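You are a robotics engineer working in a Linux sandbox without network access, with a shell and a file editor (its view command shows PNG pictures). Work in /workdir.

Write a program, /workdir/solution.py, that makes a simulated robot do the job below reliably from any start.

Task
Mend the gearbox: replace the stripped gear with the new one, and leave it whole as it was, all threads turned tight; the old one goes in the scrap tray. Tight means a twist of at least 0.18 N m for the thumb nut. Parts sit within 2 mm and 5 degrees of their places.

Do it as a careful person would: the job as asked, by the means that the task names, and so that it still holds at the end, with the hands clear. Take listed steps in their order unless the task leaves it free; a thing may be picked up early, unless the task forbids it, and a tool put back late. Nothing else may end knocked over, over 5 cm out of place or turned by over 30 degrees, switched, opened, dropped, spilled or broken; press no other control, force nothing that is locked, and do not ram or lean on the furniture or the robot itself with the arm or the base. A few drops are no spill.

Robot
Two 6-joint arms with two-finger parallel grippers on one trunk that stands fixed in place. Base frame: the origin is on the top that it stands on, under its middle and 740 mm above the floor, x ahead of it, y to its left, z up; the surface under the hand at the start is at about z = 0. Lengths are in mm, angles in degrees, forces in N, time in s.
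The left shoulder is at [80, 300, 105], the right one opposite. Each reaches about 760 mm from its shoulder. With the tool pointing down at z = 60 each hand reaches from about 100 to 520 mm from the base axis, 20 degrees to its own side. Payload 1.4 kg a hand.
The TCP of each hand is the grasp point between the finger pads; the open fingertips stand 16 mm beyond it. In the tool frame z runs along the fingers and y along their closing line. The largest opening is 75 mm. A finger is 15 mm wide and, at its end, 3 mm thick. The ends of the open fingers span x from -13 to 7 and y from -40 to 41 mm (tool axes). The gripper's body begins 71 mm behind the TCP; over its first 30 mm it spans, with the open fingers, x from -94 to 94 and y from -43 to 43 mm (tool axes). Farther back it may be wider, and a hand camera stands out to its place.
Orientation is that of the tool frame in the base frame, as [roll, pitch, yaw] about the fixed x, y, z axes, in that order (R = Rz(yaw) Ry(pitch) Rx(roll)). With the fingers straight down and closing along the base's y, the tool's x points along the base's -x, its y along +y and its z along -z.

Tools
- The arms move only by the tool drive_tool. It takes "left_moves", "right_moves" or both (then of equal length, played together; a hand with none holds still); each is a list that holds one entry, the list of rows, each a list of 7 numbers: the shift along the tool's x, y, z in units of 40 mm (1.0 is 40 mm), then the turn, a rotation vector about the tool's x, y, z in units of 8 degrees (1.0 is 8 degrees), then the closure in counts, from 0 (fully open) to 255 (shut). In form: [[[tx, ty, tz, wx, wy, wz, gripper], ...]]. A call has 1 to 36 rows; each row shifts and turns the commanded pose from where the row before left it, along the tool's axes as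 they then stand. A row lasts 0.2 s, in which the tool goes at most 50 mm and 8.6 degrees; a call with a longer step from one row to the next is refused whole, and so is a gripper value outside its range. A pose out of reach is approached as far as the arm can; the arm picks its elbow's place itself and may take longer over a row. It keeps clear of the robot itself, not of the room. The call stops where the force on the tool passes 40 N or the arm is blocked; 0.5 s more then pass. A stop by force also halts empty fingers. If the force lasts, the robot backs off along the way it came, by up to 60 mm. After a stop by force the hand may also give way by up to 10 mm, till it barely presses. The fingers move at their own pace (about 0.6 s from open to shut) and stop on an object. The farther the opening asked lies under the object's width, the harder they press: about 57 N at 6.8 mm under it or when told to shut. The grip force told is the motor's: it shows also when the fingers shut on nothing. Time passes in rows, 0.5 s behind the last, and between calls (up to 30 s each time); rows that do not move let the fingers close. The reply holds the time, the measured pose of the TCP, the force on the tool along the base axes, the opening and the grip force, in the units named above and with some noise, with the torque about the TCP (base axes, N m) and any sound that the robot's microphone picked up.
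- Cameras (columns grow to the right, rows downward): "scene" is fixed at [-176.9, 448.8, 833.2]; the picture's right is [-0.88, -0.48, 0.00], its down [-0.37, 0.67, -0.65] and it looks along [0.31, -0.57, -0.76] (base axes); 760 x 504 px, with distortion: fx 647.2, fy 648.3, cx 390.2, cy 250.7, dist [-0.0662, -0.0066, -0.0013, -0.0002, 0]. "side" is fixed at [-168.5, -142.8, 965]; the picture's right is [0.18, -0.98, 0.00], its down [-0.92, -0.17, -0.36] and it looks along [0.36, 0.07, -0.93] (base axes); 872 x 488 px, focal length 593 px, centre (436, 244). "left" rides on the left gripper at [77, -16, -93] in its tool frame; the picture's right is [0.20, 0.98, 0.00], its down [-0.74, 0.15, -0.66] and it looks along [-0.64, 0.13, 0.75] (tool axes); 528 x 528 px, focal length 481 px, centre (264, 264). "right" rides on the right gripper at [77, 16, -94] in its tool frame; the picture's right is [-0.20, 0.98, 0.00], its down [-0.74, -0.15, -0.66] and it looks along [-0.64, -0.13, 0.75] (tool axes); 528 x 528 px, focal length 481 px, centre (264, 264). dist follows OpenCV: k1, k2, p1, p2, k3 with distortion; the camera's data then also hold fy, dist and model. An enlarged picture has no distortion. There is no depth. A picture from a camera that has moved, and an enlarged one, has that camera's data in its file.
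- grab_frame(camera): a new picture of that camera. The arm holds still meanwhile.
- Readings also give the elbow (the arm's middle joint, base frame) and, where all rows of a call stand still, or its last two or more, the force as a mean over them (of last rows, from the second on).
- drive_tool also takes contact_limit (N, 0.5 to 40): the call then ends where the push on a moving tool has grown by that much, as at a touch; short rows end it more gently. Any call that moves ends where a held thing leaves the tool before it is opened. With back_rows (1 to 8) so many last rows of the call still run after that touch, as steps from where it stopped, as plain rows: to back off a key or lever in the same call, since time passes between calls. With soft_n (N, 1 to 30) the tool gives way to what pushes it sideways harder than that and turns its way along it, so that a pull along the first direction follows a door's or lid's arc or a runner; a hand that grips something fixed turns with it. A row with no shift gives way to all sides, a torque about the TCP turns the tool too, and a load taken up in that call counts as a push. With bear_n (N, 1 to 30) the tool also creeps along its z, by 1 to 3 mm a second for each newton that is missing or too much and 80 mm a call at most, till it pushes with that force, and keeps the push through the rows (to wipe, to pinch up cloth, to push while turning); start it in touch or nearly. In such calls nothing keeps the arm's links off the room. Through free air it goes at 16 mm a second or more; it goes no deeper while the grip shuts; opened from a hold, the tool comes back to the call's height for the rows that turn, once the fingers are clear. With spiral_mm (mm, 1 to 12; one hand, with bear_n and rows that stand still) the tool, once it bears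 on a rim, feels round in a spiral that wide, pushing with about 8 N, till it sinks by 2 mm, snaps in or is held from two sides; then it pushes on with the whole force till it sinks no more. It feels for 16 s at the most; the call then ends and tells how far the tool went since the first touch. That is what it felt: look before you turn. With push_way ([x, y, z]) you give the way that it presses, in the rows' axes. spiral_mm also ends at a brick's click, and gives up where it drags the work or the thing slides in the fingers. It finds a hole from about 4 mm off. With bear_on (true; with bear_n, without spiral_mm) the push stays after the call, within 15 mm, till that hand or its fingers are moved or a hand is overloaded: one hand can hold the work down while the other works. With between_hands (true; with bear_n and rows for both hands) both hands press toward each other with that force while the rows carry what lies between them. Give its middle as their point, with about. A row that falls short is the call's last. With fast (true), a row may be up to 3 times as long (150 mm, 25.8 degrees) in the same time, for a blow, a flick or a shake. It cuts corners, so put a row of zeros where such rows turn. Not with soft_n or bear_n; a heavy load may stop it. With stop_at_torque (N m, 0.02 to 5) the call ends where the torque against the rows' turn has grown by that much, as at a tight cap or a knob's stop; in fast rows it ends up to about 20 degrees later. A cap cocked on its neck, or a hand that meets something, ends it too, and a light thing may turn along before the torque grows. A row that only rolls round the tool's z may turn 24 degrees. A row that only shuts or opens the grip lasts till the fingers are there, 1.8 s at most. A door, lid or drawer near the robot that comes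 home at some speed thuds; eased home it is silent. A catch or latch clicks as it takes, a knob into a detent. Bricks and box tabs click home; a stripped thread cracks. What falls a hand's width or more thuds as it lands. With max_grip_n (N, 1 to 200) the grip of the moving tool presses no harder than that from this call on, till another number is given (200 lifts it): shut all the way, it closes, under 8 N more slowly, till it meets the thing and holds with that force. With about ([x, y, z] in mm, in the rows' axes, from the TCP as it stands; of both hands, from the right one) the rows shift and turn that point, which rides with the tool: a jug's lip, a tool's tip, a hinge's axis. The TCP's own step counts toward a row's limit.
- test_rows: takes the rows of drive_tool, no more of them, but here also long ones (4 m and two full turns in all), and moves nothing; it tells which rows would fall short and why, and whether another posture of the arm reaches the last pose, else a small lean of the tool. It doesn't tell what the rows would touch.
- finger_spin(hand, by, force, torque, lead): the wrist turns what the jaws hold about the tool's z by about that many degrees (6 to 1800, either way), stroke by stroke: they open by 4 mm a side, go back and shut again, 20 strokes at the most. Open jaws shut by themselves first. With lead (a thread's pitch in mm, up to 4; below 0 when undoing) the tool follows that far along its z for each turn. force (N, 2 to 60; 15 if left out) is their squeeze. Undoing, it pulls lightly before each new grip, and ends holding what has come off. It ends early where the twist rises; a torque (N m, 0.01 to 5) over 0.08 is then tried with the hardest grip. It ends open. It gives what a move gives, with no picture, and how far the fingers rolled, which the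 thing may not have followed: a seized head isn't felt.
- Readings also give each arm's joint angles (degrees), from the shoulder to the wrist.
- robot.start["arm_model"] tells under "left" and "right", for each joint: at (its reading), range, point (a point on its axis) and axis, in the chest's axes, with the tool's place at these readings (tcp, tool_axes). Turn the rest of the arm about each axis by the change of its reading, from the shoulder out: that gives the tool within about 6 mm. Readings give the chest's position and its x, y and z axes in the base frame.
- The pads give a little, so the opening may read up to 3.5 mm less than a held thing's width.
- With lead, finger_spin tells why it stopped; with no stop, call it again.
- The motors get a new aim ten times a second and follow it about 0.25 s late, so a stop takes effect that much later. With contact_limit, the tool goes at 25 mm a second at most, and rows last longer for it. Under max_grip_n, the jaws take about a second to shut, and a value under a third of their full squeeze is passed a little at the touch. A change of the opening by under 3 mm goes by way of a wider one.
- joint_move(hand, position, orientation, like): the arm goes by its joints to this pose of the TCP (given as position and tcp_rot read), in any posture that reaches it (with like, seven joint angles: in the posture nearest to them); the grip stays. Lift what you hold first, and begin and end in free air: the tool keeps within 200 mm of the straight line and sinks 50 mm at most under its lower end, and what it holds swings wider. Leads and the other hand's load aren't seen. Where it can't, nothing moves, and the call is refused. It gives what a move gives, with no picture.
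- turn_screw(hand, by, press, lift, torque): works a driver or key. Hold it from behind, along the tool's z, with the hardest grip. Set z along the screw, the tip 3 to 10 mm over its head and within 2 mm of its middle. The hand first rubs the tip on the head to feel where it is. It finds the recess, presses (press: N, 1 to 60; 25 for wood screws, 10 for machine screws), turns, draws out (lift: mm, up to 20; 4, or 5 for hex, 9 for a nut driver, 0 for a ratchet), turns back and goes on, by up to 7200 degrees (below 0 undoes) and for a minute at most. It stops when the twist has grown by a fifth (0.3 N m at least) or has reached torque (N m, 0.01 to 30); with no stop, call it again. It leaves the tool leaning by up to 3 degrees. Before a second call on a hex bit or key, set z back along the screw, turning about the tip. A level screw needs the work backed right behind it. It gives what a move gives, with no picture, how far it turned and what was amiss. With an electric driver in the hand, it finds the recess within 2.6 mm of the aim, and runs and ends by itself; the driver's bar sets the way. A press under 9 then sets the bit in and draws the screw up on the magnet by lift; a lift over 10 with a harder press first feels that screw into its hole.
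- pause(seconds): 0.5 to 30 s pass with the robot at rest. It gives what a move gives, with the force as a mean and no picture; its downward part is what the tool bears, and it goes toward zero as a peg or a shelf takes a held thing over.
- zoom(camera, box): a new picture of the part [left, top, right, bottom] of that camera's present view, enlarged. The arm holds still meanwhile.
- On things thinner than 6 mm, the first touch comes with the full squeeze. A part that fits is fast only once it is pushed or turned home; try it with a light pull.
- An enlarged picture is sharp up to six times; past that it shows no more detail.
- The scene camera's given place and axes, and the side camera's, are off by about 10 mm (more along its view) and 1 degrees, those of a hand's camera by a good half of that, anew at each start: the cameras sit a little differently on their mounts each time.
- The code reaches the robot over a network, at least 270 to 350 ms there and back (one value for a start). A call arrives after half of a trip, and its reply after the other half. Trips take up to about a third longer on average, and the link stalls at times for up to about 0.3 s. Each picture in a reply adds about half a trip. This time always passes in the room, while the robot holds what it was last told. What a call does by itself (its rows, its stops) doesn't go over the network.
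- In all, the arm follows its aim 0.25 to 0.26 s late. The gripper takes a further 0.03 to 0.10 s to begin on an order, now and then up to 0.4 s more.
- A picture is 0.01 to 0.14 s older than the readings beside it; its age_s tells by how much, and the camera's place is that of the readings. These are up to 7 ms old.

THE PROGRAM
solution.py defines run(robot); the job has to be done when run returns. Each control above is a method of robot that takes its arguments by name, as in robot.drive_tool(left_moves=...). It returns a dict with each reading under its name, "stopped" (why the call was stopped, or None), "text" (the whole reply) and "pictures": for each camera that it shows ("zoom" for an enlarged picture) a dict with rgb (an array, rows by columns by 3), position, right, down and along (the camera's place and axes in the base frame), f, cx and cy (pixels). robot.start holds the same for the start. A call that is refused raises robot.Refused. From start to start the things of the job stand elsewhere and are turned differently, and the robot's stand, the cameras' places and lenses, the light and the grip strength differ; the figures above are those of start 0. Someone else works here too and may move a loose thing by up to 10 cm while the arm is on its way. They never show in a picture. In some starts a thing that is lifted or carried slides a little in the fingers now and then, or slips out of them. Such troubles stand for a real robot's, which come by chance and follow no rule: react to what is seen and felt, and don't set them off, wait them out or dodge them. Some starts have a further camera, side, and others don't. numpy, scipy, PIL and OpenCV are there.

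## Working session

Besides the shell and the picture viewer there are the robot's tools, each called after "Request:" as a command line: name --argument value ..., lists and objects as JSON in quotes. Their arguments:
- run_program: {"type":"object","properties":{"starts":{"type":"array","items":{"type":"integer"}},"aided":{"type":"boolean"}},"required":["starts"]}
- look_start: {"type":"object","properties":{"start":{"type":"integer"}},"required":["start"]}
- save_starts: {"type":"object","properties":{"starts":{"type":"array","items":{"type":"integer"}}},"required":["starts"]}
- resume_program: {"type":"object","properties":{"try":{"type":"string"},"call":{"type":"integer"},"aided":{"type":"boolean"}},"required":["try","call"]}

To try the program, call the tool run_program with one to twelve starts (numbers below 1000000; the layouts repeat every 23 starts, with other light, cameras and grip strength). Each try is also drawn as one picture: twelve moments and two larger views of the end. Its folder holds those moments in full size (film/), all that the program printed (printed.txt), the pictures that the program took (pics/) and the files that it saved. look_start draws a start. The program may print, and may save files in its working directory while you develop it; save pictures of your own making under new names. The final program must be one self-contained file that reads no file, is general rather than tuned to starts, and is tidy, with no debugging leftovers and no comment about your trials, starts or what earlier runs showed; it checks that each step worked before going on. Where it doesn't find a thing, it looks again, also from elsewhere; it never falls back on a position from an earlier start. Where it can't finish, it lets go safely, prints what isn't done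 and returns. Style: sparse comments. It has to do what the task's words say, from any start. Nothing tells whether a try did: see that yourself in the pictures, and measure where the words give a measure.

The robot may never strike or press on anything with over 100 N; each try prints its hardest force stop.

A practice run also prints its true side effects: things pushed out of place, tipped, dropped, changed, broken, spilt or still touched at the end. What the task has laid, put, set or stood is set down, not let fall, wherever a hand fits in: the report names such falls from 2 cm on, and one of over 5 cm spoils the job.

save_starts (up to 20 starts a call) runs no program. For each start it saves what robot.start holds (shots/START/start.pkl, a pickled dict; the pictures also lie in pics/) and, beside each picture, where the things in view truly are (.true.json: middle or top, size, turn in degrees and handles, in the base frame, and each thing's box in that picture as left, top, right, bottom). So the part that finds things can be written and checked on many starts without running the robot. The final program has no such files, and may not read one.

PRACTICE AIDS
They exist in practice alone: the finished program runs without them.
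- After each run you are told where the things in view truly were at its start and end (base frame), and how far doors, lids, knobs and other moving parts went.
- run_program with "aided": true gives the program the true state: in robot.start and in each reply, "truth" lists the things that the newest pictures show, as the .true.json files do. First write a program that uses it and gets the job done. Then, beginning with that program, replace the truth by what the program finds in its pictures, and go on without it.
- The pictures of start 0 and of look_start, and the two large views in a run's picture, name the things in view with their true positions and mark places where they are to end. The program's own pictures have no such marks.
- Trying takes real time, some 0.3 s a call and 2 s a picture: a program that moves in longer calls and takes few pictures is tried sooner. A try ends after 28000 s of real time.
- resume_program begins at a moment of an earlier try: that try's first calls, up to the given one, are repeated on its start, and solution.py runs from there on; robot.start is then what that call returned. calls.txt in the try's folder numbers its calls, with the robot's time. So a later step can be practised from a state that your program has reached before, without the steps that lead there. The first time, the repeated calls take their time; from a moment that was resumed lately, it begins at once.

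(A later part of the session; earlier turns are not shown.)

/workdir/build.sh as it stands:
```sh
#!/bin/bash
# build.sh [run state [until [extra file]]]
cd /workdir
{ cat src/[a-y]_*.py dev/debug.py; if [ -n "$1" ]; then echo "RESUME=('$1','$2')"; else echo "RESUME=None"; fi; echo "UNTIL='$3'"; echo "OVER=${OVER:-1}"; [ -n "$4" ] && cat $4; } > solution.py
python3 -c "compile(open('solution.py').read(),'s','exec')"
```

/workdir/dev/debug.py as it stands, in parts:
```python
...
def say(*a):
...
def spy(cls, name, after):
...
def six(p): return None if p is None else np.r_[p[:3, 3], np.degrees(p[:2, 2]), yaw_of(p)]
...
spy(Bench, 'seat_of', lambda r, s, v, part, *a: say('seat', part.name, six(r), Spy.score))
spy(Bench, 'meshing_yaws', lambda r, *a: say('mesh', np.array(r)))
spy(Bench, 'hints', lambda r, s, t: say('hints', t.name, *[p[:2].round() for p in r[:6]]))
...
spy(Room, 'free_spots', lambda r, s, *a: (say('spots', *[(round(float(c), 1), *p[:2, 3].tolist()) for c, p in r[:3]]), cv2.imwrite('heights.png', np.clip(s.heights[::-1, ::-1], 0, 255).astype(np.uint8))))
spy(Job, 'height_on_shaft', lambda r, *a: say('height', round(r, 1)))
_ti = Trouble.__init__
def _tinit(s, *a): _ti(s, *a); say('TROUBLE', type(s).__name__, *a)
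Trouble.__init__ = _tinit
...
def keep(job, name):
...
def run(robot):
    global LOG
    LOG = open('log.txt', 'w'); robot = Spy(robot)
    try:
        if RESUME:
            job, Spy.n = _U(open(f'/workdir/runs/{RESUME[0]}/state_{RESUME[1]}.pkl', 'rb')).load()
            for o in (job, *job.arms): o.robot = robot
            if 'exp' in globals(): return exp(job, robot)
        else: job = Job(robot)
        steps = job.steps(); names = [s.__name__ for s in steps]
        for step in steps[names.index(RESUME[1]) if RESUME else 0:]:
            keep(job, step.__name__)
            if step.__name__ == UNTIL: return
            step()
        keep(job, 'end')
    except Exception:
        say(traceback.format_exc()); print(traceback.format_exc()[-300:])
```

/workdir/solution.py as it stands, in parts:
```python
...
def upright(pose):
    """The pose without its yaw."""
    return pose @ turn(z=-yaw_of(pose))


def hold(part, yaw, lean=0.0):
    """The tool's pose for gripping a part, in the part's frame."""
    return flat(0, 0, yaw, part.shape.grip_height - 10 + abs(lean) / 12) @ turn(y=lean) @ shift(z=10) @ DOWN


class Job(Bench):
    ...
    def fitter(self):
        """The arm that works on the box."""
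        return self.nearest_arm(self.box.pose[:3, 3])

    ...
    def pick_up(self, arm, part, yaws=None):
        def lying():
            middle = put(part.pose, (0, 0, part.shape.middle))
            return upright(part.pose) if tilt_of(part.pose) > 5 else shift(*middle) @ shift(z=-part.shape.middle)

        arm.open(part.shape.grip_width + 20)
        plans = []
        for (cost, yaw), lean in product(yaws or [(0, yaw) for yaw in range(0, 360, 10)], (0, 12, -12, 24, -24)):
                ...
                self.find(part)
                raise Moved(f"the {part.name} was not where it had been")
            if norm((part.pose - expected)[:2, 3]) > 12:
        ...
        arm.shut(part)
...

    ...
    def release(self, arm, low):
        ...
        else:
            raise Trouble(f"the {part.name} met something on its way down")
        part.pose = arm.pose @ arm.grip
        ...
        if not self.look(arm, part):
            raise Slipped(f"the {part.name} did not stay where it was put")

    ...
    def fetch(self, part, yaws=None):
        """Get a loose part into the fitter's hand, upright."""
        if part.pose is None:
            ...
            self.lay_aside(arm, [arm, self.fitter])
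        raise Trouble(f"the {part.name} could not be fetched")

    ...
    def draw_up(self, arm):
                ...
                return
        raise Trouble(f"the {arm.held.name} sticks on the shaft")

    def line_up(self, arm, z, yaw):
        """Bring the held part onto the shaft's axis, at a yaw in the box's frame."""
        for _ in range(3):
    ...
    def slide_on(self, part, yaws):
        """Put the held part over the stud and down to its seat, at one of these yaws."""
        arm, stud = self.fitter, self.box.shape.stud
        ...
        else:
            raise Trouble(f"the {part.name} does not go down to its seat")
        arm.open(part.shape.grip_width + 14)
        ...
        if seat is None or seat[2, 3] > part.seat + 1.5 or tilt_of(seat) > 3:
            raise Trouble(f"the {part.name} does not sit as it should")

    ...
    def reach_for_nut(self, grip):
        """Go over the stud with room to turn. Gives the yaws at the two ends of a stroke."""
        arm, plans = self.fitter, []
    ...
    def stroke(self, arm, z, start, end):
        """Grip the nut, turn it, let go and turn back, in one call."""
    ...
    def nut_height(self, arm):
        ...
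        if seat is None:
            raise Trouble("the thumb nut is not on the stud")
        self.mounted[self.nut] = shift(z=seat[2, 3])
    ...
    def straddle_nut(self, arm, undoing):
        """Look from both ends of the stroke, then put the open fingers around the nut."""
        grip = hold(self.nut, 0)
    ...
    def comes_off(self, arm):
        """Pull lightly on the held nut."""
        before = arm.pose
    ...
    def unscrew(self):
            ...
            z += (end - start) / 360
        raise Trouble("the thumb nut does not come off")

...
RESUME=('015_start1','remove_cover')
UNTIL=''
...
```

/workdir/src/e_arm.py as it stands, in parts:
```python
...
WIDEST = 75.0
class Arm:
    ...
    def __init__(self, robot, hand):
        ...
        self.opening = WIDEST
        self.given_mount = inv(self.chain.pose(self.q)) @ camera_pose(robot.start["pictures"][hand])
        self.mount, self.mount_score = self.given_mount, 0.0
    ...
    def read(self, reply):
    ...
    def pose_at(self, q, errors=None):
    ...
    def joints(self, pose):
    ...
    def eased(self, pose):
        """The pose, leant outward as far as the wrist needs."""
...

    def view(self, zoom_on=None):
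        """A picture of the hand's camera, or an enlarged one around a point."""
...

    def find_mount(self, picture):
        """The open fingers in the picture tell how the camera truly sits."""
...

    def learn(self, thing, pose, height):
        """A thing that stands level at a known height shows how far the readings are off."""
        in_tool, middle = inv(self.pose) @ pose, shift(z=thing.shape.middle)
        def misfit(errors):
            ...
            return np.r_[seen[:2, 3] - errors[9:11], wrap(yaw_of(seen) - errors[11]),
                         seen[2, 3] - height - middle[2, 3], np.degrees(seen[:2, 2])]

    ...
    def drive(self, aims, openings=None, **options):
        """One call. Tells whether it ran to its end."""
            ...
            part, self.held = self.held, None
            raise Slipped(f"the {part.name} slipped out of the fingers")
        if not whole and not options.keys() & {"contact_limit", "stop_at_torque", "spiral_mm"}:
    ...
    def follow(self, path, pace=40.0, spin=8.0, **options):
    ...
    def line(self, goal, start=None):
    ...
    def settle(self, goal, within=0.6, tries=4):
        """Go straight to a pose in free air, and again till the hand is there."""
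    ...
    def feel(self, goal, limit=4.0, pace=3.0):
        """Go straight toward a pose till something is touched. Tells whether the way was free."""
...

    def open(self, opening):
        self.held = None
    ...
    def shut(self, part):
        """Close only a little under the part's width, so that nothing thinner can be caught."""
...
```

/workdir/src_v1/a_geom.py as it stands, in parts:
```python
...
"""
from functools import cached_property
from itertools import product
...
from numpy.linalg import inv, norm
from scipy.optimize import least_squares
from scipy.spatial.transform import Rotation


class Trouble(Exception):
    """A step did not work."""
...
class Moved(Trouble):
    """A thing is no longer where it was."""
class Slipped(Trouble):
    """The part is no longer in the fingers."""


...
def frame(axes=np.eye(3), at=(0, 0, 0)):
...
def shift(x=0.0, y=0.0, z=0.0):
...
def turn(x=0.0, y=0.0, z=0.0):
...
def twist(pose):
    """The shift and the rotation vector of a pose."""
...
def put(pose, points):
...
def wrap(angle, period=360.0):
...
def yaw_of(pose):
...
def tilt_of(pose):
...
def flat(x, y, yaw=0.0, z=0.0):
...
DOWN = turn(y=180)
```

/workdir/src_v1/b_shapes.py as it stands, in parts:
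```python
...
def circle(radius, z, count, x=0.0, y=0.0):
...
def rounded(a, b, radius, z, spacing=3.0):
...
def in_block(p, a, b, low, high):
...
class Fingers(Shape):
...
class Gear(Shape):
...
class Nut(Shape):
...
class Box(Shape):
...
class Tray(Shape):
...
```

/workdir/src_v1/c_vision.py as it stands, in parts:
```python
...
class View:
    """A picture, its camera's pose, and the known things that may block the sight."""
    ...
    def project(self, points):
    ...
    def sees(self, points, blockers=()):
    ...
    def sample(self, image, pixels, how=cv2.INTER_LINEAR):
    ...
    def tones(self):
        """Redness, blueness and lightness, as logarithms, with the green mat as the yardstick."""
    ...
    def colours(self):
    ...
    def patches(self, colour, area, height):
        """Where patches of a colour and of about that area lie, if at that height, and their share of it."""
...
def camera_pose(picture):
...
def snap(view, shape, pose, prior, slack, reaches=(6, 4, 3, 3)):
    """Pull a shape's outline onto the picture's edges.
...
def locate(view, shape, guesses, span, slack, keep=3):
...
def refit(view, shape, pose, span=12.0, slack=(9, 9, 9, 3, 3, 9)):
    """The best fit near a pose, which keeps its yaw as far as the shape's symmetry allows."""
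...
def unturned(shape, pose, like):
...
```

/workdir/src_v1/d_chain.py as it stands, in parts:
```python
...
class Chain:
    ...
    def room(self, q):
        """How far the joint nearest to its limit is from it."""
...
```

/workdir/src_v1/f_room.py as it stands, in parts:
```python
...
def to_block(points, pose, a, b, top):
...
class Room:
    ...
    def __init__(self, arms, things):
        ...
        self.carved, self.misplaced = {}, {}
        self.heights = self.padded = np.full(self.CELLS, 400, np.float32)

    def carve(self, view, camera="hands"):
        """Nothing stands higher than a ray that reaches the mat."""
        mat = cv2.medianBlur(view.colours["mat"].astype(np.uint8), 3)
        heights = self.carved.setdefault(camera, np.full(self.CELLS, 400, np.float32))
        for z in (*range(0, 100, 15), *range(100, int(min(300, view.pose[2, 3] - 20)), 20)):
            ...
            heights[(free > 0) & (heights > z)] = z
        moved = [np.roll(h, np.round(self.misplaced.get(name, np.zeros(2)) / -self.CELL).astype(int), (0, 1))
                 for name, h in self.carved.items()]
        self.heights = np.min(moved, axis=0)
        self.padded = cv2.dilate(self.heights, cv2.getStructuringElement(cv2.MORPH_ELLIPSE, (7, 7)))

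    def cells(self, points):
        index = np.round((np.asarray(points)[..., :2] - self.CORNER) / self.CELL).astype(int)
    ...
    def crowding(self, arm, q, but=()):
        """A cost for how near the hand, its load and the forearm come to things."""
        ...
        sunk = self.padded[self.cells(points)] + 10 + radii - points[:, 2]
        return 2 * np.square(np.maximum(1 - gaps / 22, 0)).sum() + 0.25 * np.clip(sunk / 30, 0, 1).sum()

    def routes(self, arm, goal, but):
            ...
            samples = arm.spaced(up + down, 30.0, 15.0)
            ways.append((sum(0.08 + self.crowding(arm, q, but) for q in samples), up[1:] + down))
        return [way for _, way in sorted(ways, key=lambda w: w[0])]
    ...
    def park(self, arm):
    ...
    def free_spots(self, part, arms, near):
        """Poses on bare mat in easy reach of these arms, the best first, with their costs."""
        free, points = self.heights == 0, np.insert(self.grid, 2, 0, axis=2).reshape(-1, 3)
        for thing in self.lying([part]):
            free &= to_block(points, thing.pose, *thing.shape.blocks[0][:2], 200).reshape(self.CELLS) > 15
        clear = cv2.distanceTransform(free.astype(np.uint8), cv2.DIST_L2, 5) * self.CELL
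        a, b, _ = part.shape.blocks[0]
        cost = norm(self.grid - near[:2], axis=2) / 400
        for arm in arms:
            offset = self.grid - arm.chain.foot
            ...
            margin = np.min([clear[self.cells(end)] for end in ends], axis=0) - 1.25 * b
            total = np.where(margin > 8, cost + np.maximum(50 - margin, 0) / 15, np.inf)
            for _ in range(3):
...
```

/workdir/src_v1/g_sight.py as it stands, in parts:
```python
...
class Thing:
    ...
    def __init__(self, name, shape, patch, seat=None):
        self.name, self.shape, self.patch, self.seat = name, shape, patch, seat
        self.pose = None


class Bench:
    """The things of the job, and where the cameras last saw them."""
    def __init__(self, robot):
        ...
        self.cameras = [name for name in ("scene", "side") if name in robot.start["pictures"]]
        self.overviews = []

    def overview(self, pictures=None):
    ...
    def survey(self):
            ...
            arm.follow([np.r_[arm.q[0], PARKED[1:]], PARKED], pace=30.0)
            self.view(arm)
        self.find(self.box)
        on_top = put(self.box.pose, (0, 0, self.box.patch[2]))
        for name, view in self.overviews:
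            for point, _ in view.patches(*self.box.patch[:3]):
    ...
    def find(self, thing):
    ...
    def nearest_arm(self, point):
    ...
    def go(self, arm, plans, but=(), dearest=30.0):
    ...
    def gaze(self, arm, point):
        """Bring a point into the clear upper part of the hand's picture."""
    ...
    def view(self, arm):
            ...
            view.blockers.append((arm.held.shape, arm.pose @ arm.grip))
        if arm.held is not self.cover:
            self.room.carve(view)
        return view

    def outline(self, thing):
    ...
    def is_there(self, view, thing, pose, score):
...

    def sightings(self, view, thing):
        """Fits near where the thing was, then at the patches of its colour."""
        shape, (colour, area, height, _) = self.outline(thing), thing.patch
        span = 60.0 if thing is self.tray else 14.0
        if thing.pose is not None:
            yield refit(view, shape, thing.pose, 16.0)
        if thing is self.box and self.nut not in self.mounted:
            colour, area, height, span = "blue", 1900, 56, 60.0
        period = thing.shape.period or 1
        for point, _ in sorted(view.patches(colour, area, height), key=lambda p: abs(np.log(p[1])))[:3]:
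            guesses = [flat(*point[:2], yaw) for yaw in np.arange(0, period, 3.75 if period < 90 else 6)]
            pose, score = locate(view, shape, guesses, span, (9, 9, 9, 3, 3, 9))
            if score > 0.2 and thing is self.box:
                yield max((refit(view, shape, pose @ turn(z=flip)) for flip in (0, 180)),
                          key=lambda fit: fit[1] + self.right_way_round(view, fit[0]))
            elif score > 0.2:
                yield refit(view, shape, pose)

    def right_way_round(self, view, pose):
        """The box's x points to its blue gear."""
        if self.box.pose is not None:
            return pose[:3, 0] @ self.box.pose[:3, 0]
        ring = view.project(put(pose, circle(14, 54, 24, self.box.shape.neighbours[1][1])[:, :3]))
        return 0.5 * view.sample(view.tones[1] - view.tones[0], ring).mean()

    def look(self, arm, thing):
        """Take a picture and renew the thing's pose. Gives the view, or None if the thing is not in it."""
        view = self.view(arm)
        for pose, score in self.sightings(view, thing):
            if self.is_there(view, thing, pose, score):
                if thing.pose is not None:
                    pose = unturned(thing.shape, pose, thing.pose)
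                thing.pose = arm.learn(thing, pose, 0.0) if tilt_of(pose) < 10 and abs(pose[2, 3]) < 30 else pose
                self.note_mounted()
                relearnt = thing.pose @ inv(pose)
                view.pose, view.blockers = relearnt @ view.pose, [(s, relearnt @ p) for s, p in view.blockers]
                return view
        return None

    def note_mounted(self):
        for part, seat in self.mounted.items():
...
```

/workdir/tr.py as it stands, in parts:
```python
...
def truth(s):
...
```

View /workdir/v/a.png

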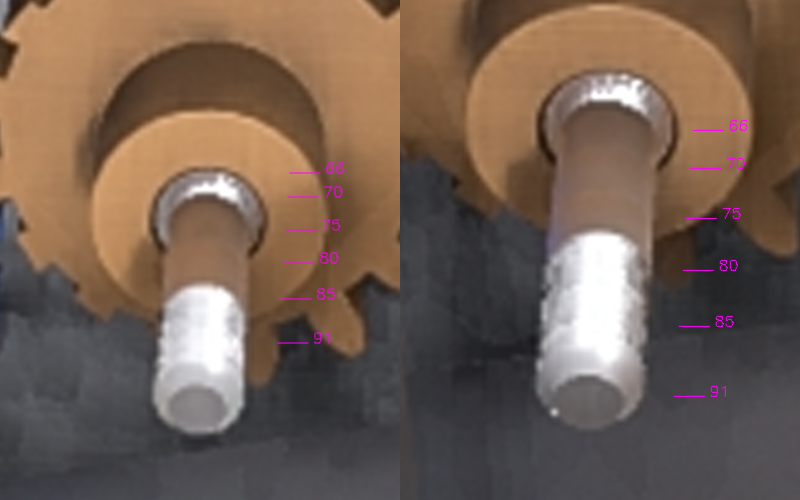

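```bash
cd /workdir && cat > src/h_job.py <<'EOF'
# ---------------------------------------------------------------- handling loose parts

def upright(pose):
    """The pose without its yaw."""
    return pose @ turn(z=-yaw_of(pose))


def hold(part, yaw, lean=0.0):
    """The tool's pose for gripping a part, in the part's frame."""
    return flat(0, 0, yaw, part.shape.grip_height - 10 + abs(lean) / 12) @ turn(y=lean) @ shift(z=10) @ DOWN


class Handling(Bench):
    @property
    def fitter(self):
        """The arm that works on the box."""
        return self.nearest_arm(self.box.home[:3, 3])

    def pick_up(self, arm, part, yaws=None):
        """Grip a part at the best of some yaws (cost, yaw) and lift it a little."""
        def lying():
            middle = put(part.pose, (0, 0, part.shape.middle))
            return upright(part.pose) if tilt_of(part.pose) > 5 else shift(*middle) @ shift(z=-part.shape.middle)

        plans = []
        for (cost, yaw), lean in product(yaws or [(0, yaw) for yaw in range(0, 360, 10)], (0, 12, -12, 24, -24)):
            grip = hold(part, yaw, lean)
            plans.append((cost + abs(lean) / 4, [lying() @ shift(z=35) @ grip, lying() @ grip], grip))
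        arm.open(part.shape.grip_width + 20)
        grip, expected = self.go(arm, plans, [part]), part.pose
        for height in (15, 0):
            if not self.look(arm, part):
                self.find(part)
                raise Moved(f"the {part.name} was not where it had been")
            if norm((part.pose - expected)[:2, 3]) > 12:
                raise Moved(f"the {part.name} was not where it had been")
            arm.settle(lying() @ shift(z=height) @ grip, 1.5 if height else 1.0, 2 if height else 3)
        arm.shut(part)
        arm.rise(20)
        self.view(arm)

    def bring_over(self, arm, spots, but=()):
        """Carry the held part over the best of some spots (cost, pose). Gives the tool's pose that stands it there."""
        part, plans = arm.held, []
        a, b, _ = part.shape.blocks[0]
        for (cost, spot), yaw in product(spots, range(0, 360, 180 if a > b else 20)):
            low = arm.eased(spot @ turn(z=yaw) @ inv(arm.grip))
            stands = low @ arm.grip
            low = shift(*(spot - stands)[:3, 3]) @ shift(z=norm(stands[2, :2] * (a, b))) @ low
            plans.append((cost + tilt_of(stands) * a / 150, [arm.eased(shift(z=45) @ low), low], low))
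        return self.go(arm, plans, but)

    def set_down(self, arm, low):
        part = arm.held
        arm.follow(arm.line(shift(z=22) @ low), pace=15.0)
        for _ in range(3):
            arm.feel(shift(z=-8) @ low)
            if arm.pose[2, 3] < low[2, 3] + 6:
                break
        else:
            raise Trouble(f"the {part.name} met something on its way down")
        part.pose = arm.pose @ arm.grip
        arm.open(part.shape.grip_width + 16)
        arm.rise(35)
        if not self.look(arm, part):
            raise Slipped(part, f"the {part.name} did not stay where it was put")

    def lay_aside(self, arm):
        spots = self.room.free_spots(arm.held, {arm, self.fitter}, self.box.pose[:3, 3])
        self.set_down(arm, self.bring_over(arm, spots))

    def fetch(self, part, yaws=None):
        """Get a loose part into the fitter's hand, upright."""
        for _ in range(7):
            for arm in self.arms:
                if arm is self.fitter and arm.held is part and tilt_of(DOWN @ arm.grip) < 7:
                    return
                if arm.held:
                    self.lay_aside(arm)
            if part.pose is None:
                self.find(part)
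            arm = self.fitter
            if norm(part.pose[:2, 3] - arm.chain.foot) > 400:
                arm = self.nearest_arm(part.pose[:3, 3])
            with suppress(Moved):
                try:
                    self.pick_up(arm, part, yaws and yaws())
                except OutOfReach:
                    self.pick_up(next(other for other in self.arms if other is not arm), part)
        raise Trouble(f"the {part.name} could not be fetched")


# ---------------------------------------------------------------- parts on the shaft

class Fitting(Handling):
    def on_shaft(self, z, yaw=0.0):
        return upright(self.box.pose) @ flat(0, 0, yaw, z)

    def go_to_box(self, arm, plans):
        """Prefer plans in which the camera looks across the box."""
        plans = [(cost + 0.3 * (poses[0][:3, 0] @ self.box.pose[:3, 0]) ** 2, poses, label)
                 for cost, poses, label in plans]
        return self.go(arm, plans, [self.box, *self.mounted])

    def holding_at(self, arm, z, yaw, x=0.0, y=0.0):
        """The tool's pose that puts the held part at a pose in the box's frame."""
        return self.box.pose @ flat(x, y, yaw, z) @ inv(arm.grip)

    def held_in_box(self, arm):
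        return inv(self.box.pose) @ arm.pose @ arm.grip

    def lift_off(self, part):
        arm = self.fitter
        arm.open(part.shape.grip_width + 14)
        grips = [hold(part, yaw) for yaw in range(0, 360, 10)]
        grip = self.go_to_box(arm, [(0, [self.on_shaft(z) @ g for z in (Box.stud + 8, part.seat)], g) for g in grips])
        for lift in (14, 0):
            view = self.look_at_box(arm)
            seat = self.seat_of(view, part) if self.mounted[part][2, 3] > part.seat else None
            if seat is not None:
                self.mount(part, seat)
            arm.settle(self.on_shaft(self.mounted[part][2, 3] + lift) @ grip, 0.8, 3)
        arm.shut(part)
        del self.mounted[part]
        part.taken_at = yaw_of(inv(arm.grip) @ DOWN)
        self.draw_up(arm)

    def draw_up(self, arm):
        for _ in range(5):
            free = arm.feel(self.holding_at(arm, Box.stud + 8, yaw_of(self.held_in_box(arm))), 9.0, 5.0)
            self.view(arm)
            if free and self.held_in_box(arm)[2, 3] > Box.stud + 3:
                return
        raise Trouble(f"the {arm.held.name} sticks on the shaft")

    def line_up(self, arm, z, yaw):
        """Bring the held part onto the shaft's axis, at a yaw in the box's frame."""
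        for _ in range(3):
            self.look_at_box(arm)
            off = twist(inv(self.holding_at(arm, z, yaw)) @ arm.pose)
            if norm(off[:2]) < 0.7 and abs(off[2]) < 2.0 and norm(off[3:]) < 0.8:
                return
            arm.settle(self.holding_at(arm, z, yaw), 0.5, 3)

    def wriggle(self, arm, z, yaw, size):
        """Circle and rock the held part a little, under a light push."""
        swing = size * (0.7 if arm.held is self.cover else 3.0)
        poses = [self.holding_at(arm, z, yaw + swing * np.sin(a / 2), *size * np.sin(a / 4) * np.r_[np.cos(a), np.sin(a)])
                 for a in np.linspace(0, 4 * np.pi, 17)]
        arm.drive([arm.joints(pose) for pose in poses], bear_n=3)

    def slide_on(self, part, yaws):
        """Put the held part over the stud and down to its seat, at one of these yaws."""
        arm = self.fitter
        yaw = self.go_to_box(arm, [(0, [self.holding_at(arm, z, y) for z in (Box.stud + 14, part.seat)], y) for y in yaws])
        if part is self.new:
            yaw += self.meshing_yaw(self.look_at_box(arm))
        self.line_up(arm, Box.stud + 5, yaw)
        last, size = np.inf, 1.5
        for _ in range(10):
            arm.feel(self.holding_at(arm, part.seat - 4, yaw), 5.0)
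            self.look_at_box(arm)
            z = self.held_in_box(arm)[2, 3]
            if z < part.seat + 1.0:
                break
            if z < last - 1.5:
                arm.settle(self.holding_at(arm, z + 1.5, yaw), 0.4, 3)
            else:
                self.wriggle(arm, z, yaw, size)
                size = min(size + 0.6, 3.5)
            last = z
        else:
            raise Trouble(f"the {part.name} does not go down to its seat")
        arm.open(part.shape.grip_width + 14)
        self.mount(part, flat(0, 0, yaw, part.seat))
        arm.follow(arm.line(self.holding_at(arm, Box.stud + 4, yaw)), pace=15.0)

    def is_seated(self, part):
        """Look at a mounted part from where the hand is."""
        seat = self.seat_of(self.look_at_box(self.fitter), part)
        if seat is None:
            raise Slipped(part, f"the {part.name} is not on the shaft")
        self.mount(part, seat)
        askew = abs(wrap(yaw_of(seat), 180)) if part is self.cover else 0
        return seat[2, 3] < part.seat + 1.5 and tilt_of(seat) < 3 and askew < 3

    # ---- the thumb nut

    def reach_for_nut(self, grip):
        """Go over the stud with room to turn. Gives the yaws at the two ends of a stroke."""
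        plans = []
        for middle, half in product(range(0, 360, 10), (75, 55, 35)):
            stops = ((106, 0), (106, half), (84, half), (84, 0), (84, -half))
            poses = [self.on_shaft(z, middle + yaw) @ grip for z, yaw in stops]
            plans.append(((75 - half) / 20, poses, (middle - half, middle + half)))
        return self.go_to_box(self.fitter, plans)

    def roll(self, arm, z, start, end, grip, spin):
        """Rows along the thread, whose pitch is 1 mm."""
        yaws = np.linspace(start, end, int(np.ceil(abs(end - start) / spin)) + 1)
        return [arm.joints(self.on_shaft(z + (yaw - start) / 360, yaw) @ grip) for yaw in yaws]

    def nut_height(self, arm):
        seat = self.seat_of(self.look_at_box(arm), self.nut)
        if seat is None:
            raise Slipped(self.nut, "the thumb nut is not on the stud")
        self.mount(self.nut, shift(z=seat[2, 3]))
        return seat[2, 3]

    def straddle_nut(self, arm, undoing):
        """Look from both ends of the stroke, then put the open fingers around the nut."""
        grip = hold(self.nut, 0)
        arm.open(Nut.grip_width + 16)
        start, end = self.reach_for_nut(grip)[::1 if undoing else -1]
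        self.look_at_box(arm)
        for yaw in (end, (start + end) / 2, start):
            arm.follow(arm.line(self.on_shaft(108, yaw) @ grip))
            self.look_at_box(arm)
        z = self.nut_height(arm)
        arm.settle(self.on_shaft(z, start) @ grip)
        return z, start, end

    def wind(self, arm, z, start, end, spin=20.0, **options):
        """Grip the nut and turn it. Tells whether it went all the way."""
        aims = self.roll(arm, z, start, end, hold(self.nut, 0), spin)
        arm.held, arm.grip, arm.watched = self.nut, inv(hold(self.nut, 0)), None
        openings = [arm.opening] + [Nut.grip_width - 8] * len(aims)
        return arm.drive([aims[0], *aims], openings, fast=spin > 8, **options)

    def swing_back(self, arm, z, start):
        """Let go of the nut and turn the open fingers back."""
        now = start + wrap(yaw_of(arm.pose @ DOWN) - start)
        aims = self.roll(arm, z, now, start, hold(self.nut, 0), 20.0)
        arm.held = None
        arm.drive([arm.q, *aims[1:]], [Nut.grip_width + 16] * len(aims), fast=True)

    def comes_off(self, arm):
        """Pull lightly on the held nut."""
        before = arm.pose
        for limit in (5.0, 7.0):
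            arm.feel(shift(*8 * self.box.pose[:3, 2]) @ before, limit, 1.5)
            if (arm.pose - before)[2, 3] > 3.5:
                return True
        return False

    def unscrew(self):
        arm = self.fitter
        z, start, end = self.straddle_nut(arm, True)
        for count in range(1, int(11 * 360 / (end - start))):
            self.wind(arm, z, start, end)
            z += (end - start) / 360
            if z > Box.stud - 2.0 and self.comes_off(arm):
                del self.mounted[self.nut]
                self.draw_up(arm)
                return
            self.swing_back(arm, z, start)
            if count % 3 == 0:
                z = (z + self.nut_height(arm)) / 2
        raise Trouble("the thumb nut does not come off")

    def start_nut(self):
        """Stand the held nut on the stud and turn it till the thread holds it."""
        arm = self.fitter
        end, start = self.reach_for_nut(inv(arm.grip))
        for _ in range(4):
            self.line_up(arm, Box.stud + 5, start - yaw_of(self.box.pose))
            arm.feel(self.on_shaft(Box.stud - 6, start) @ inv(arm.grip), 3.0, 1.5)
            z = self.held_in_box(arm)[2, 3]
            arm.drive(self.roll(arm, z, start, max(end, start - 110), inv(arm.grip), 7.0)[1:], bear_n=3)
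            if not self.comes_off(arm):
                self.mount(self.nut, shift(z=Box.stud - 1))
                arm.open(Nut.grip_width + 16)
                arm.rise(20)
                return
        raise Trouble("the thumb nut does not take the thread")

    def twist_felt(self, arm):
        """Turn the held nut on a little and read the torque against it."""
        arm.drive([arm.joints(arm.pose @ turn(z=3))])
        return np.mean([self.robot.pause(seconds=0.5)[f"{arm.hand}_torque"][2] for _ in range(3)] + [arm.torque[2]])

    def tighten(self):
        arm, snug, idle = self.fitter, False, [0.0]
        z, start, end = self.straddle_nut(arm, False)
        for count in range(1, int(9 * 360 / (start - end)) + 8):
            felt = 0.0
            if snug:
                self.wind(arm, z, start, start - 30, 3.0, stop_at_torque=TIGHT + 0.06)
                felt = self.twist_felt(arm) - max(np.median(idle), 0)
                snug = felt > 0.08
            elif self.wind(arm, z, start, end, stop_at_torque=0.12):
                idle.append(arm.torque[2])
                z = max(z - (start - end) / 360, self.nut.seat)
            else:
                snug = True
            self.swing_back(arm, z, start)
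            if felt > TIGHT:
                arm.rise(22)
                return
            if count % 3 == 0:
                z = (z + self.nut_height(arm)) / 2
        raise Trouble("the thumb nut does not get tight")


# ---------------------------------------------------------------- the job

class Job(Fitting):
    def lies_clear(self, part):
        """On the mat, and away from the box."""
        a, b, _ = part.shape.blocks[0]
        rim = put(part.pose, rounded(a, b, 5, 0)[:, :3])
        return part.pose[2, 3] < 30 and to_block(rim, self.box.pose, *Box.blocks[0]).min() > 3

    def lies_in_tray(self, part):
        return in_block(put(inv(self.tray.pose) @ part.pose, (0, 0, 10)), 50, 35, 0, 28)

    def put_aside(self, part):
        if self.fitter.held is not part and not self.lies_clear(part):
            self.fetch(part)
        if self.fitter.held:
            self.lay_aside(self.fitter)

    def remove_nut(self):
        if self.nut in self.mounted:
            self.unscrew()
        self.put_aside(self.nut)

    def remove_cover(self):
        if self.cover in self.mounted:
            self.lift_off(self.cover)
        self.put_aside(self.cover)

    def scrap_old_gear(self):
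        arm = self.fitter
        if self.tray.pose is None:
            self.find(self.tray)
        if self.old in self.mounted:
            self.lift_off(self.old)
        elif arm.held is not self.old and not self.lies_in_tray(self.old):
            self.fetch(self.old)
        if arm.held:
            for _ in range(3):
                expected = self.tray.pose
                floor = flat(*expected[:2, 3], yaw_of(expected), Tray.floor)
                low = self.bring_over(arm, [(abs(x) / 50, floor @ shift(x)) for x in (0, -24, 24)], [self.tray])
                if not self.look(arm, self.tray):
                    self.find(self.tray)
                elif norm((self.tray.pose - expected)[:2, 3]) < 7:
                    self.set_down(arm, low)
                    break
        if arm.held or not self.lies_in_tray(self.old):
            raise Trouble("the stripped gear did not get into the tray")

    def fit(self, part, yaws, grips=None):
        if part in self.mounted:
            self.lift_off(part)
        self.fetch(part, grips)
        self.slide_on(part, yaws)
        if not self.is_seated(part):
            raise Trouble(f"the {part.name} does not sit as it should")

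    def fit_new_gear(self):
        self.fit(self.new, np.arange(0, 360, self.new.shape.period))

    def fit_cover(self):
        """Gripped as when it was taken off, it can go back the same way round."""
        self.fit(self.cover, [0], lambda: [((off / 25) ** 2, yaw_of(self.cover.pose) + self.cover.taken_at + off)
                                           for off in range(-40, 41, 10)])

    def fit_nut(self):
        if self.nut not in self.mounted:
            self.fetch(self.nut)
            self.start_nut()
        self.tighten()
        if not (self.is_seated(self.nut) and self.is_seated(self.cover)):
            raise Trouble("the thumb nut is tight, but the box is not shut")

    def clear_hands(self):
        for arm in self.arms:
            self.room.park(arm)

    def back_off(self):
        """Get the hands, with what they carry, out of whatever they were at."""
        for arm in self.arms:
            if not arm.held or arm.held in self.mounted:
                arm.open(min(max(arm.opening, arm.width + 10), WIDEST))
            over_box = norm((arm.pose - self.box.pose)[:2, 3]) < 100 if self.box.pose is not None else False
            if over_box and arm.held and norm(self.held_in_box(arm)[:2, 3]) < 4:
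                self.draw_up(arm)
            elif arm.pose[2, 3] < (125 if over_box else 55):
                arm.rise((130 if over_box else 60) - arm.pose[2, 3])

    def attempt(self, step):
        trouble = None
        for _ in range(6):
            try:
                if trouble:
                    self.back_off()
                if self.lost:
                    self.trace(self.lost, self.fitter)
                    self.lost = None
                return step()
            except (Trouble, self.robot.Refused) as error:
                trouble = error
                if isinstance(error, Slipped):
                    self.lost = error.part
        raise Trouble(str(trouble))

    def let_go(self):
        with suppress(Trouble, self.robot.Refused):
            self.back_off()
        for arm in self.arms:
            with suppress(Trouble, self.robot.Refused):
                if arm.held:
                    self.lay_aside(arm)
            with suppress(Trouble, self.robot.Refused):
                if arm.held:
                    arm.feel(shift(z=-arm.pose[2, 3]) @ arm.pose)
                    arm.open(arm.width + 14)
                    arm.rise(40)
                self.room.park(arm)

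    def steps(self):
        return [(self.survey, "find the gearbox"),
                (self.remove_nut, "take off the thumb nut"),
                (self.remove_cover, "take off the cover"),
                (self.scrap_old_gear, "put the stripped gear in the scrap tray"),
                (self.fit_new_gear, "fit the new gear"),
                (self.fit_cover, "put the cover back"),
                (self.fit_nut, "screw the thumb nut tight"),
                (self.clear_hands, "take the hands away")]


def run(robot):
    job = Job(robot)
    steps = job.steps()
    for done, (step, _) in enumerate(steps):
        try:
            job.attempt(step)
        except Trouble as trouble:
            job.let_go()
            print(f"Stopped, as {trouble}. Not done: {'; '.join(what for _, what in steps[done:])}.")
            return
    print("The gearbox is mended and the stripped gear is in the scrap tray.")
EOF
python3 - <<'EOF'
def sub(p,*pairs):
    s=open(p).read()
    for a,b in zip(pairs[::2],pairs[1::2]):
        assert s.count(a)==1,(p,a,s.count(a))
        s=s.replace(a,b)
    open(p,'w').write(s)
def between(p,a,b,new):
    s=open(p).read();i=s.index(a);j=s.index(b,i) if b else len(s);open(p,'w').write(s[:i]+new+s[j:])
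import inspect
open('/workdir/dev/ed.py','w').write('''def sub(p,*pairs):
    s=open(p).read()
    for a,b in zip(pairs[::2],pairs[1::2]):
        assert s.count(a)==1,(p,a,s.count(a))
        s=s.replace(a,b)
    open(p,'w').write(s)
def between(p,a,b,new):
    s=open(p).read();i=s.index(a);j=s.index(b,i) if b else len(s);open(p,'w').write(s[:i]+new+s[j:])
''')
sub('src/a_geom.py','from functools','from contextlib import suppress\nfrom functools',
 'from scipy.optimize import least_squares\n','',
 'import Rotation\n','import Rotation\n\nTIGHT = 0.25  # N m; well over the 0.18 asked for, and too little to turn the box\n',
 '''    """The part is no longer in the fingers."""
''','''    """A part is no longer in the fingers, or where it was put."""

    def __init__(self, part, message):
        super().__init__(message)
        self.part = part
''')
sub('src/e_arm.py','''            raise Slipped(f"the''','''            part.pose = self.pose @ self.grip
            raise Slipped(part, f"the''',
'''    def open(self''','''    def rise(self, height):
        self.follow(self.line(self.eased(shift(z=height) @ self.pose)), pace=12.0)

    def open(self''')
between('src/e_arm.py','    def view(self','    def find_mount','''    def view(self):
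        picture = self.robot.grab_frame(camera=self.hand)["pictures"][self.hand]
        self.q = self.chain.joints(camera_pose(picture) @ inv(self.given_mount))
        if self.mount_score < 0.8 and self.width > WIDEST - 0.5:
            self.find_mount(picture)
        return View(picture, self.pose @ self.mount, [(Fingers(self.width), self.pose)])

''')
g='src/g_sight.py'
sub(g,"        self.pose = None\n","        self.pose = self.home = self.taken_at = None\n",
"        self.overviews = []\n","        self.overviews, self.lost = [], None\n",
"        self.find(self.box)\n        on_top","        self.find(self.box)\n        self.box.home = self.box.pose\n        on_top",
"""        if arm.held is not self.cover:
            self.room.carve(view)
""","")
between(g,'    def sightings','','''    def sightings(self, view, thing):
        """Fits near where the thing was, then at the patches of its colour."""
        shape, (colour, area, height, _) = self.outline(thing), thing.patch
        span = 60.0 if thing is self.tray else 14.0
        if thing.pose is not None:
            yield refit(view, shape, thing.pose, 16.0)
        if thing is self.box and self.nut not in self.mounted:
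            colour, area, height, span = "blue", 1900, 56, 60.0
        period = thing.shape.period or 1
        for floor in (0, 60) if thing is self.lost else (0,):
            for point, _ in sorted(view.patches(colour, area, floor + height), key=lambda p: abs(np.log(p[1])))[:3]:
                guesses = [flat(*point[:2], yaw, floor) for yaw in np.arange(0, period, 3.75 if period < 90 else 6)]
                pose, score = locate(view, shape, guesses, span, (9, 9, 9, 3, 3, 9))
                if score > 0.2:
                    yield refit(view, shape, pose)

    def right_way_round(self, view, pose, score):
        """The box's x points to its blue gear."""
        votes = 0
        for side in (1, -1):
            ring = put(pose, circle(14, 54.5, 24, side * Box.neighbours[1][1])[:, :3])
            seen = view.sees(ring, [(self.outline(self.box), pose @ turn(z=90 - 90 * side))])
            blue = view.sample(view.tones[1] - view.tones[0], view.project(ring)) > 0.4
            votes += side * (2 * blue[seen].sum() - seen.sum())
        return refit(view, self.outline(self.box), pose @ turn(z=180)) if votes < -3 else (pose, score)

    def look(self, arm, thing):
        """Take a picture and renew the thing's pose. Gives the view, or None if the thing is not in it."""
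        view = self.view(arm)
        for pose, score in self.sightings(view, thing):
            if thing is self.box and score > 0.3:
                pose, score = self.right_way_round(view, pose, score)
            if self.is_there(view, thing, pose, score):
                if thing.pose is not None:
                    pose = unturned(thing.shape, pose, thing.pose)
                on_mat = thing is not self.old and tilt_of(pose) < 10 and abs(pose[2, 3]) < 25
                thing.pose = arm.learn(thing, pose) if on_mat else pose
                for part, seat in self.mounted.items():
                    self.mount(part, seat)
                relearnt = thing.pose @ inv(pose)
                view.pose, view.blockers = relearnt @ view.pose, [(s, relearnt @ p) for s, p in view.blockers]
                if arm.held is not self.cover:
                    self.room.carve(view)
                return view
        return None

    def mount(self, part, seat):
        self.mounted[part] = seat
        part.pose = self.box.pose @ seat

    def look_at_box(self, arm):
        view = self.look(arm, self.box) or self.look(arm, self.box)
        if not view:
            raise Slipped(self.box, "the gearbox is not where it was")
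        return view

    def seat_of(self, view, part):
        """How a part sits on the shaft, in the box's frame, or None if it is not there."""
        slack = (0.15, 0.15, 4, 0.5, 0.5, 1) if part is self.nut else (0.5, 0.5, 4, 2, 2, 6)
        view.blockers += [(self.box.shape, self.box.pose), *((p.shape, p.pose) for p in self.mounted if p is not part)]
        yaws = (0,) if part is self.nut else (-3, 0, 3) if part is self.cover else (-7.5, 0, 7.5)
        guesses = [self.box.pose @ flat(0, 0, yaw, part.seat + z) for yaw in yaws for z in (0, 2, 4, 6, 8)]
        pose, score = max((snap(view, part.shape, g, g, slack, (5, 3, 3)) for g in guesses), key=lambda f: f[1])
        return inv(self.box.pose) @ pose if self.is_there(view, part, pose, score) else None

    def meshing_yaw(self, view):
        """The yaw that the blue gear's teeth ask of the middle gear."""
        teeth, x = Box.neighbours[1]
        gear = Gear(teeth)
        guesses = [self.box.pose @ flat(x, 0, k * gear.period / 6, self.new.seat) for k in range(6)]
        fits = [snap(view, gear, g, g, (0.4, 0.4, 0.3, 0.2, 0.2, 6), (5, 3, 3)) for g in guesses]
        phase = yaw_of(inv(self.box.pose) @ max(fits, key=lambda f: f[1])[0])
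        return -wrap(phase - gear.period / 2, gear.period) * self.new.shape.period / gear.period

    def trace(self, thing, arm):
        """Find a thing that has gone astray; a part may have dropped onto the shaft."""
        self.mounted.pop(thing, None)
        if thing is not self.box and norm((thing.pose - self.box.pose)[:2, 3]) < 40:
            self.gaze(arm, put(self.box.pose, (0, 0, 70)))
            seat = self.seat_of(self.look_at_box(arm), thing)
            if seat is not None:
                self.mount(thing, seat)
                return
        self.find(thing)
        if thing is not self.box and norm((thing.pose - self.box.pose)[:2, 3]) < 6:
            self.mount(thing, flat(0, 0, yaw_of(inv(self.box.pose) @ thing.pose), thing.pose[2, 3]))


''')
sub('src/e_arm.py','def learn(self, thing, pose, height):','def learn(self, thing, pose):','stands level at a known height','stands level on the mat','seen[2, 3] - height - middle','seen[2, 3] - middle')
sub(g,"            self.view(arm)\n        self.find(self.box)","            self.view(arm)\n        self.find(self.box)")
sub('src/f_room.py',"""        mat = cv2.medianBlur(view.colours["mat"].astype(np.uint8), 3)
""","""        doubt = cv2.getStructuringElement(cv2.MORPH_ELLIPSE, (17, 17))
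        mat = cv2.erode(cv2.medianBlur(view.colours["mat"].astype(np.uint8), 7), doubt)
""",
"0.25 * np.clip(sunk","0.5 * np.clip(sunk",
"cv2.MORPH_ELLIPSE, (7, 7)","cv2.MORPH_ELLIPSE, (5, 5)",
"""            ways.append((sum(0.08 + self.crowding(arm, q, but) for q in samples), up[1:] + down))""",
"""            aloft = sum(arm.pose_at(q)[2, 3] for q in samples) / 400 if arm.held else 0
            ways.append((aloft + sum(0.08 + self.crowding(arm, q, but) for q in samples), up[1:] + down))""",
"""        cost = norm(self.grid - near[:2], axis=2) / 400
""","""        headroom = cv2.distanceTransform((self.heights < 130).astype(np.uint8), cv2.DIST_L2, 5) * self.CELL
        cost = norm(self.grid - near[:2], axis=2) / 400 + np.maximum(130 - headroom, 0) / 50
""",
"margin > 8, cost + np.maximum(50 - margin, 0) / 15","margin > 0, cost + np.maximum(40 - margin, 0) / 15")
d='dev/debug.py'
sub(d,"spy(Bench, 'meshing_yaws'","spy(Bench, 'meshing_yaw'","spy(Job, 'height_on_shaft', lambda r, *a: say('height', round(r, 1)))","spy(Job, 'twist_felt', lambda r, *a: say('TWIST', round(r, 3)))\nspy(Job, 'wriggle', lambda r, s, arm, z, yaw, size: say('WRIGGLE', round(z, 1), size, six(s.held_in_box(arm))))")
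between(d,"        steps = job.steps()","","""        steps = [s for s, _ in job.steps()]; names = [s.__name__ for s in steps]
        for step in steps[names.index(RESUME[1]) if RESUME else 0:]:
            keep(job, step.__name__)
            if step.__name__ == UNTIL: return
            try: job.attempt(step)
            except Trouble as e:
                say('GAVE UP', e); print('GAVE UP', e); job.let_go(); return
        keep(job, 'end')
    except Exception:
        say('CRASH', traceback.format_exc()); print(traceback.format_exc()[-300:])
""")
sub(d,"say('TROUBLE', type(s).__name__, *a)","say('TROUBLE', type(s).__name__, *a, '<'.join(f.name for f in traceback.extract_stack()[-2:-8:-1] if f.name not in ('w', '__init__')))")
EOF
grep -n "least_squares" src/*.py; ./build.sh; python3 - <<'EOF'
exec(open('/workdir/dev/lib.py').read())
class R: pass
ims=[]
for s in (3,1,5,22):
    r=R();r.start=start(s);b=Bench(r);b.overview(r.start['pictures'])
    im=cv2.applyColorMap(np.clip(b.room.heights[::-1,::-1]*.8,0,255).astype(np.uint8),cv2.COLORMAP_JET);im=cv2.resize(im,None,fx=4,fy=4,interpolation=0)
    for t in json.load(open(glob.glob(f'shots/{s}/pics/*scene.true.json')[0]))if 0 else []: pass
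    cv2.putText(im,str((s,b.cameras)),(5,20),0,.6,(255,255,255));ims.append(im)
cv2.imwrite('v/a.png',np.vstack([np.hstack(ims[:2]),np.hstack(ims[2:])]))
EOF
```

```text
(no output)
```

View /workdir/v/a.png

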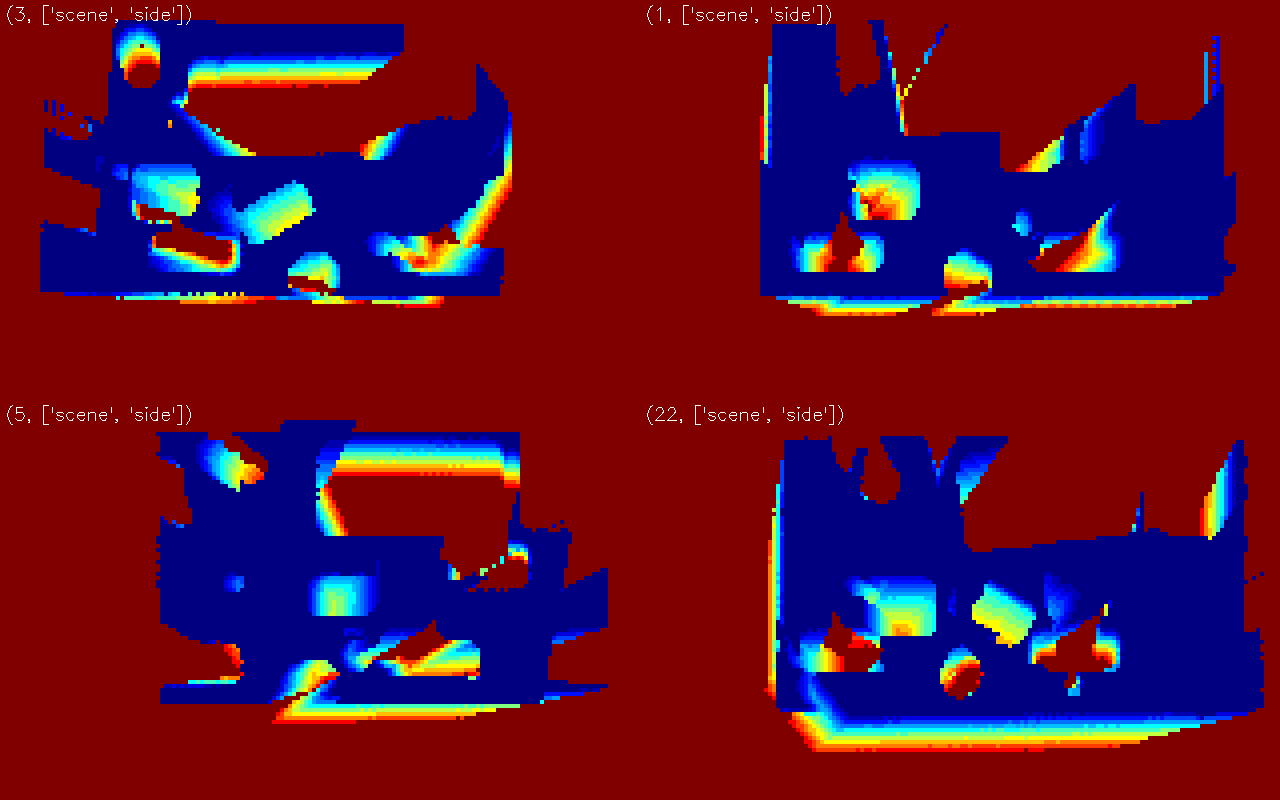

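```bash
cd /workdir && cat tr.py | head -20; python3 - <<'EOF'
exec(open('dev/ed.py').read())
between('src/f_room.py',"        moved = [np.roll","    def cells",'''        maps = [np.roll(h, np.round(self.misplaced.get(name, np.zeros(2)) / -self.CELL).astype(int), (0, 1))
                for name, h in self.carved.items()]
        self.heights = np.min(maps, axis=0)
        # The cameras disagree by more than a small thing's size, so one camera's word counts for it.
        for one in maps:
            _, labels, stats, _ = cv2.connectedComponentsWithStats((one > 0).astype(np.uint8))
            self.heights[(stats[:, cv2.CC_STAT_AREA] < 40)[labels] & (self.heights < 30)] = 30
        self.strange = np.where(self.covered(self.lying(), 35), 0, self.heights)
        self.padded = cv2.dilate(self.strange, cv2.getStructuringElement(cv2.MORPH_ELLIPSE, (5, 5)))

    def covered(self, things, margin):
        points, cells = np.insert(self.grid, 2, 0, axis=2).reshape(-1, 3), np.zeros(self.CELLS, bool)
        for thing in things:
            below = flat(*thing.pose[:2, 3], yaw_of(thing.pose))
            cells |= to_block(points, below, *thing.shape.blocks[0]).reshape(self.CELLS) < margin
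        return cells

''')
between('src/f_room.py',"        free, points = self.heights == 0","        clear = cv2","        free = (self.heights == 0) & ~self.covered(self.lying([part]), 15)\n")
sub('src/f_room.py',"self.heights = self.padded =","self.heights = self.strange = self.padded =","(self.heights < 130)","(self.strange < 130)","np.uint8), 7), doubt","np.uint8), 5), doubt")
exec(open('/workdir/dev/lib.py').read())
class R: pass
out=[]
for s in range(40):
    r=R();r.start=start(s);b=Bench(r);b.overview(r.start['pictures']);T=truth(s)
    k=[n for n in T if 'sleeve' in n]
    if not k: continue
    p=np.array(T[k[0]]['middle'][:2]);d=norm(b.room.grid-p,axis=2)[b.room.heights>0].min()
    out.append(f"{s}:{p.astype(int).tolist()} d{d:.0f} n{(b.room.heights==30).sum()}")
print('; '.join(out))
EOF
```

```text
import json,glob,pickle
def truth(s):
    T={}
    for f in glob.glob(f'shots/{s}/pics/*.true.json'):
        for t in json.load(open(f))['things']:
            if 'centre' in t: T[(t['name'],tuple(t['centre']))]=t
    return list(T.values())
if __name__=='__main__':
  for s in range(25):
    st=pickle.load(open(f'shots/{s}/start.pkl','rb'))
    print('---',s,list(st['pictures']),st['left_position'],st['right_position'],st['chest position'],st['pictures']['scene']['position'],st['pictures']['scene']['rgb'].shape, st['pictures']['scene']['f'])
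    print('; '.join(f"{t['name']} {[int(x) for x in t['centre']]} {[int(x) for x in t['size']]} {int(t['yaw'])}" for t in sorted(truth(s),key=lambda t:t['name'])))
```

```bash
cd /workdir && python3 - <<'EOF'
exec(open('/workdir/dev/lib.py').read())
class R: pass
out=[]
for s in range(40):
    r=R();r.start=start(s);b=Bench(r);b.overview(r.start['pictures']);T={t['name']:t for t in truth(s)}
    k=[n for n in T if 'sleeve' in n]
    if not k: continue
    p=np.array(T[k[0]]['centre'][:2]);d=norm(b.room.grid-p,axis=2)[b.room.heights>0].min()
    out.append(f"{s}:{p.astype(int).tolist()} d{d:.0f} n{(b.room.heights==30).sum()} box{norm(p-T['wrist gearbox']['centre'][:2]) if 'wrist gearbox' in T else 0:.0f}")
print('; '.join(out))
EOF
./build.sh
```

```text
0:[260, 290] d0 n144 box392; 1:[260, 290] d20 n86 box457; 2:[260, 290] d0 n119 box451; 3:[260, 490] d0 n113 box406; 4:[260, 290] d0 n152 box336; 5:[260, 190] d10 n100 box633; 6:[260, 290] d10 n188 box407; 7:[260, 240] d0 n192 box346; 8:[260, 290] d0 n122 box384; 9:[260, 240] d0 n134 box374; 10:[260, 290] d0 n102 box357; 11:[260, 490] d0 n229 box357; 12:[260, 290] d0 n106 box335; 13:[260, 290] d0 n198 box413; 14:[260, 490] d0 n198 box440; 15:[260, 490] d0 n167 box391; 16:[260, 490] d0 n166 box482; 17:[260, 490] d0 n58 box376; 18:[260, 290] d0 n183 box325; 19:[260, 490] d0 n131 box336; 20:[260, 490] d0 n183 box492; 21:[260, 290] d0 n206 box460; 22:[210, 240] d0 n164 box347; 23:[260, 290] d10 n168 box392; 24:[260, 290] d0 n129 box457; 25:[260, 290] d0 n127 box451; 26:[260, 490] d0 n194 box406; 27:[260, 290] d0 n120 box336; 28:[260, 190] d0 n130 box633; 29:[260, 290] d0 n95 box407; 30:[260, 240] d0 n177 box346; 31:[260, 290] d0 n209 box384; 32:[260, 240] d0 n201 box374; 33:[260, 290] d0 n202 box357; 35:[260, 290] d10 n122 box335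; 36:[260, 290] d0 n125 box413; 37:[260, 490] d0 n149 box440; 38:[260, 490] d0 n115 box391; 39:[260, 490] d0 n158 box482
```

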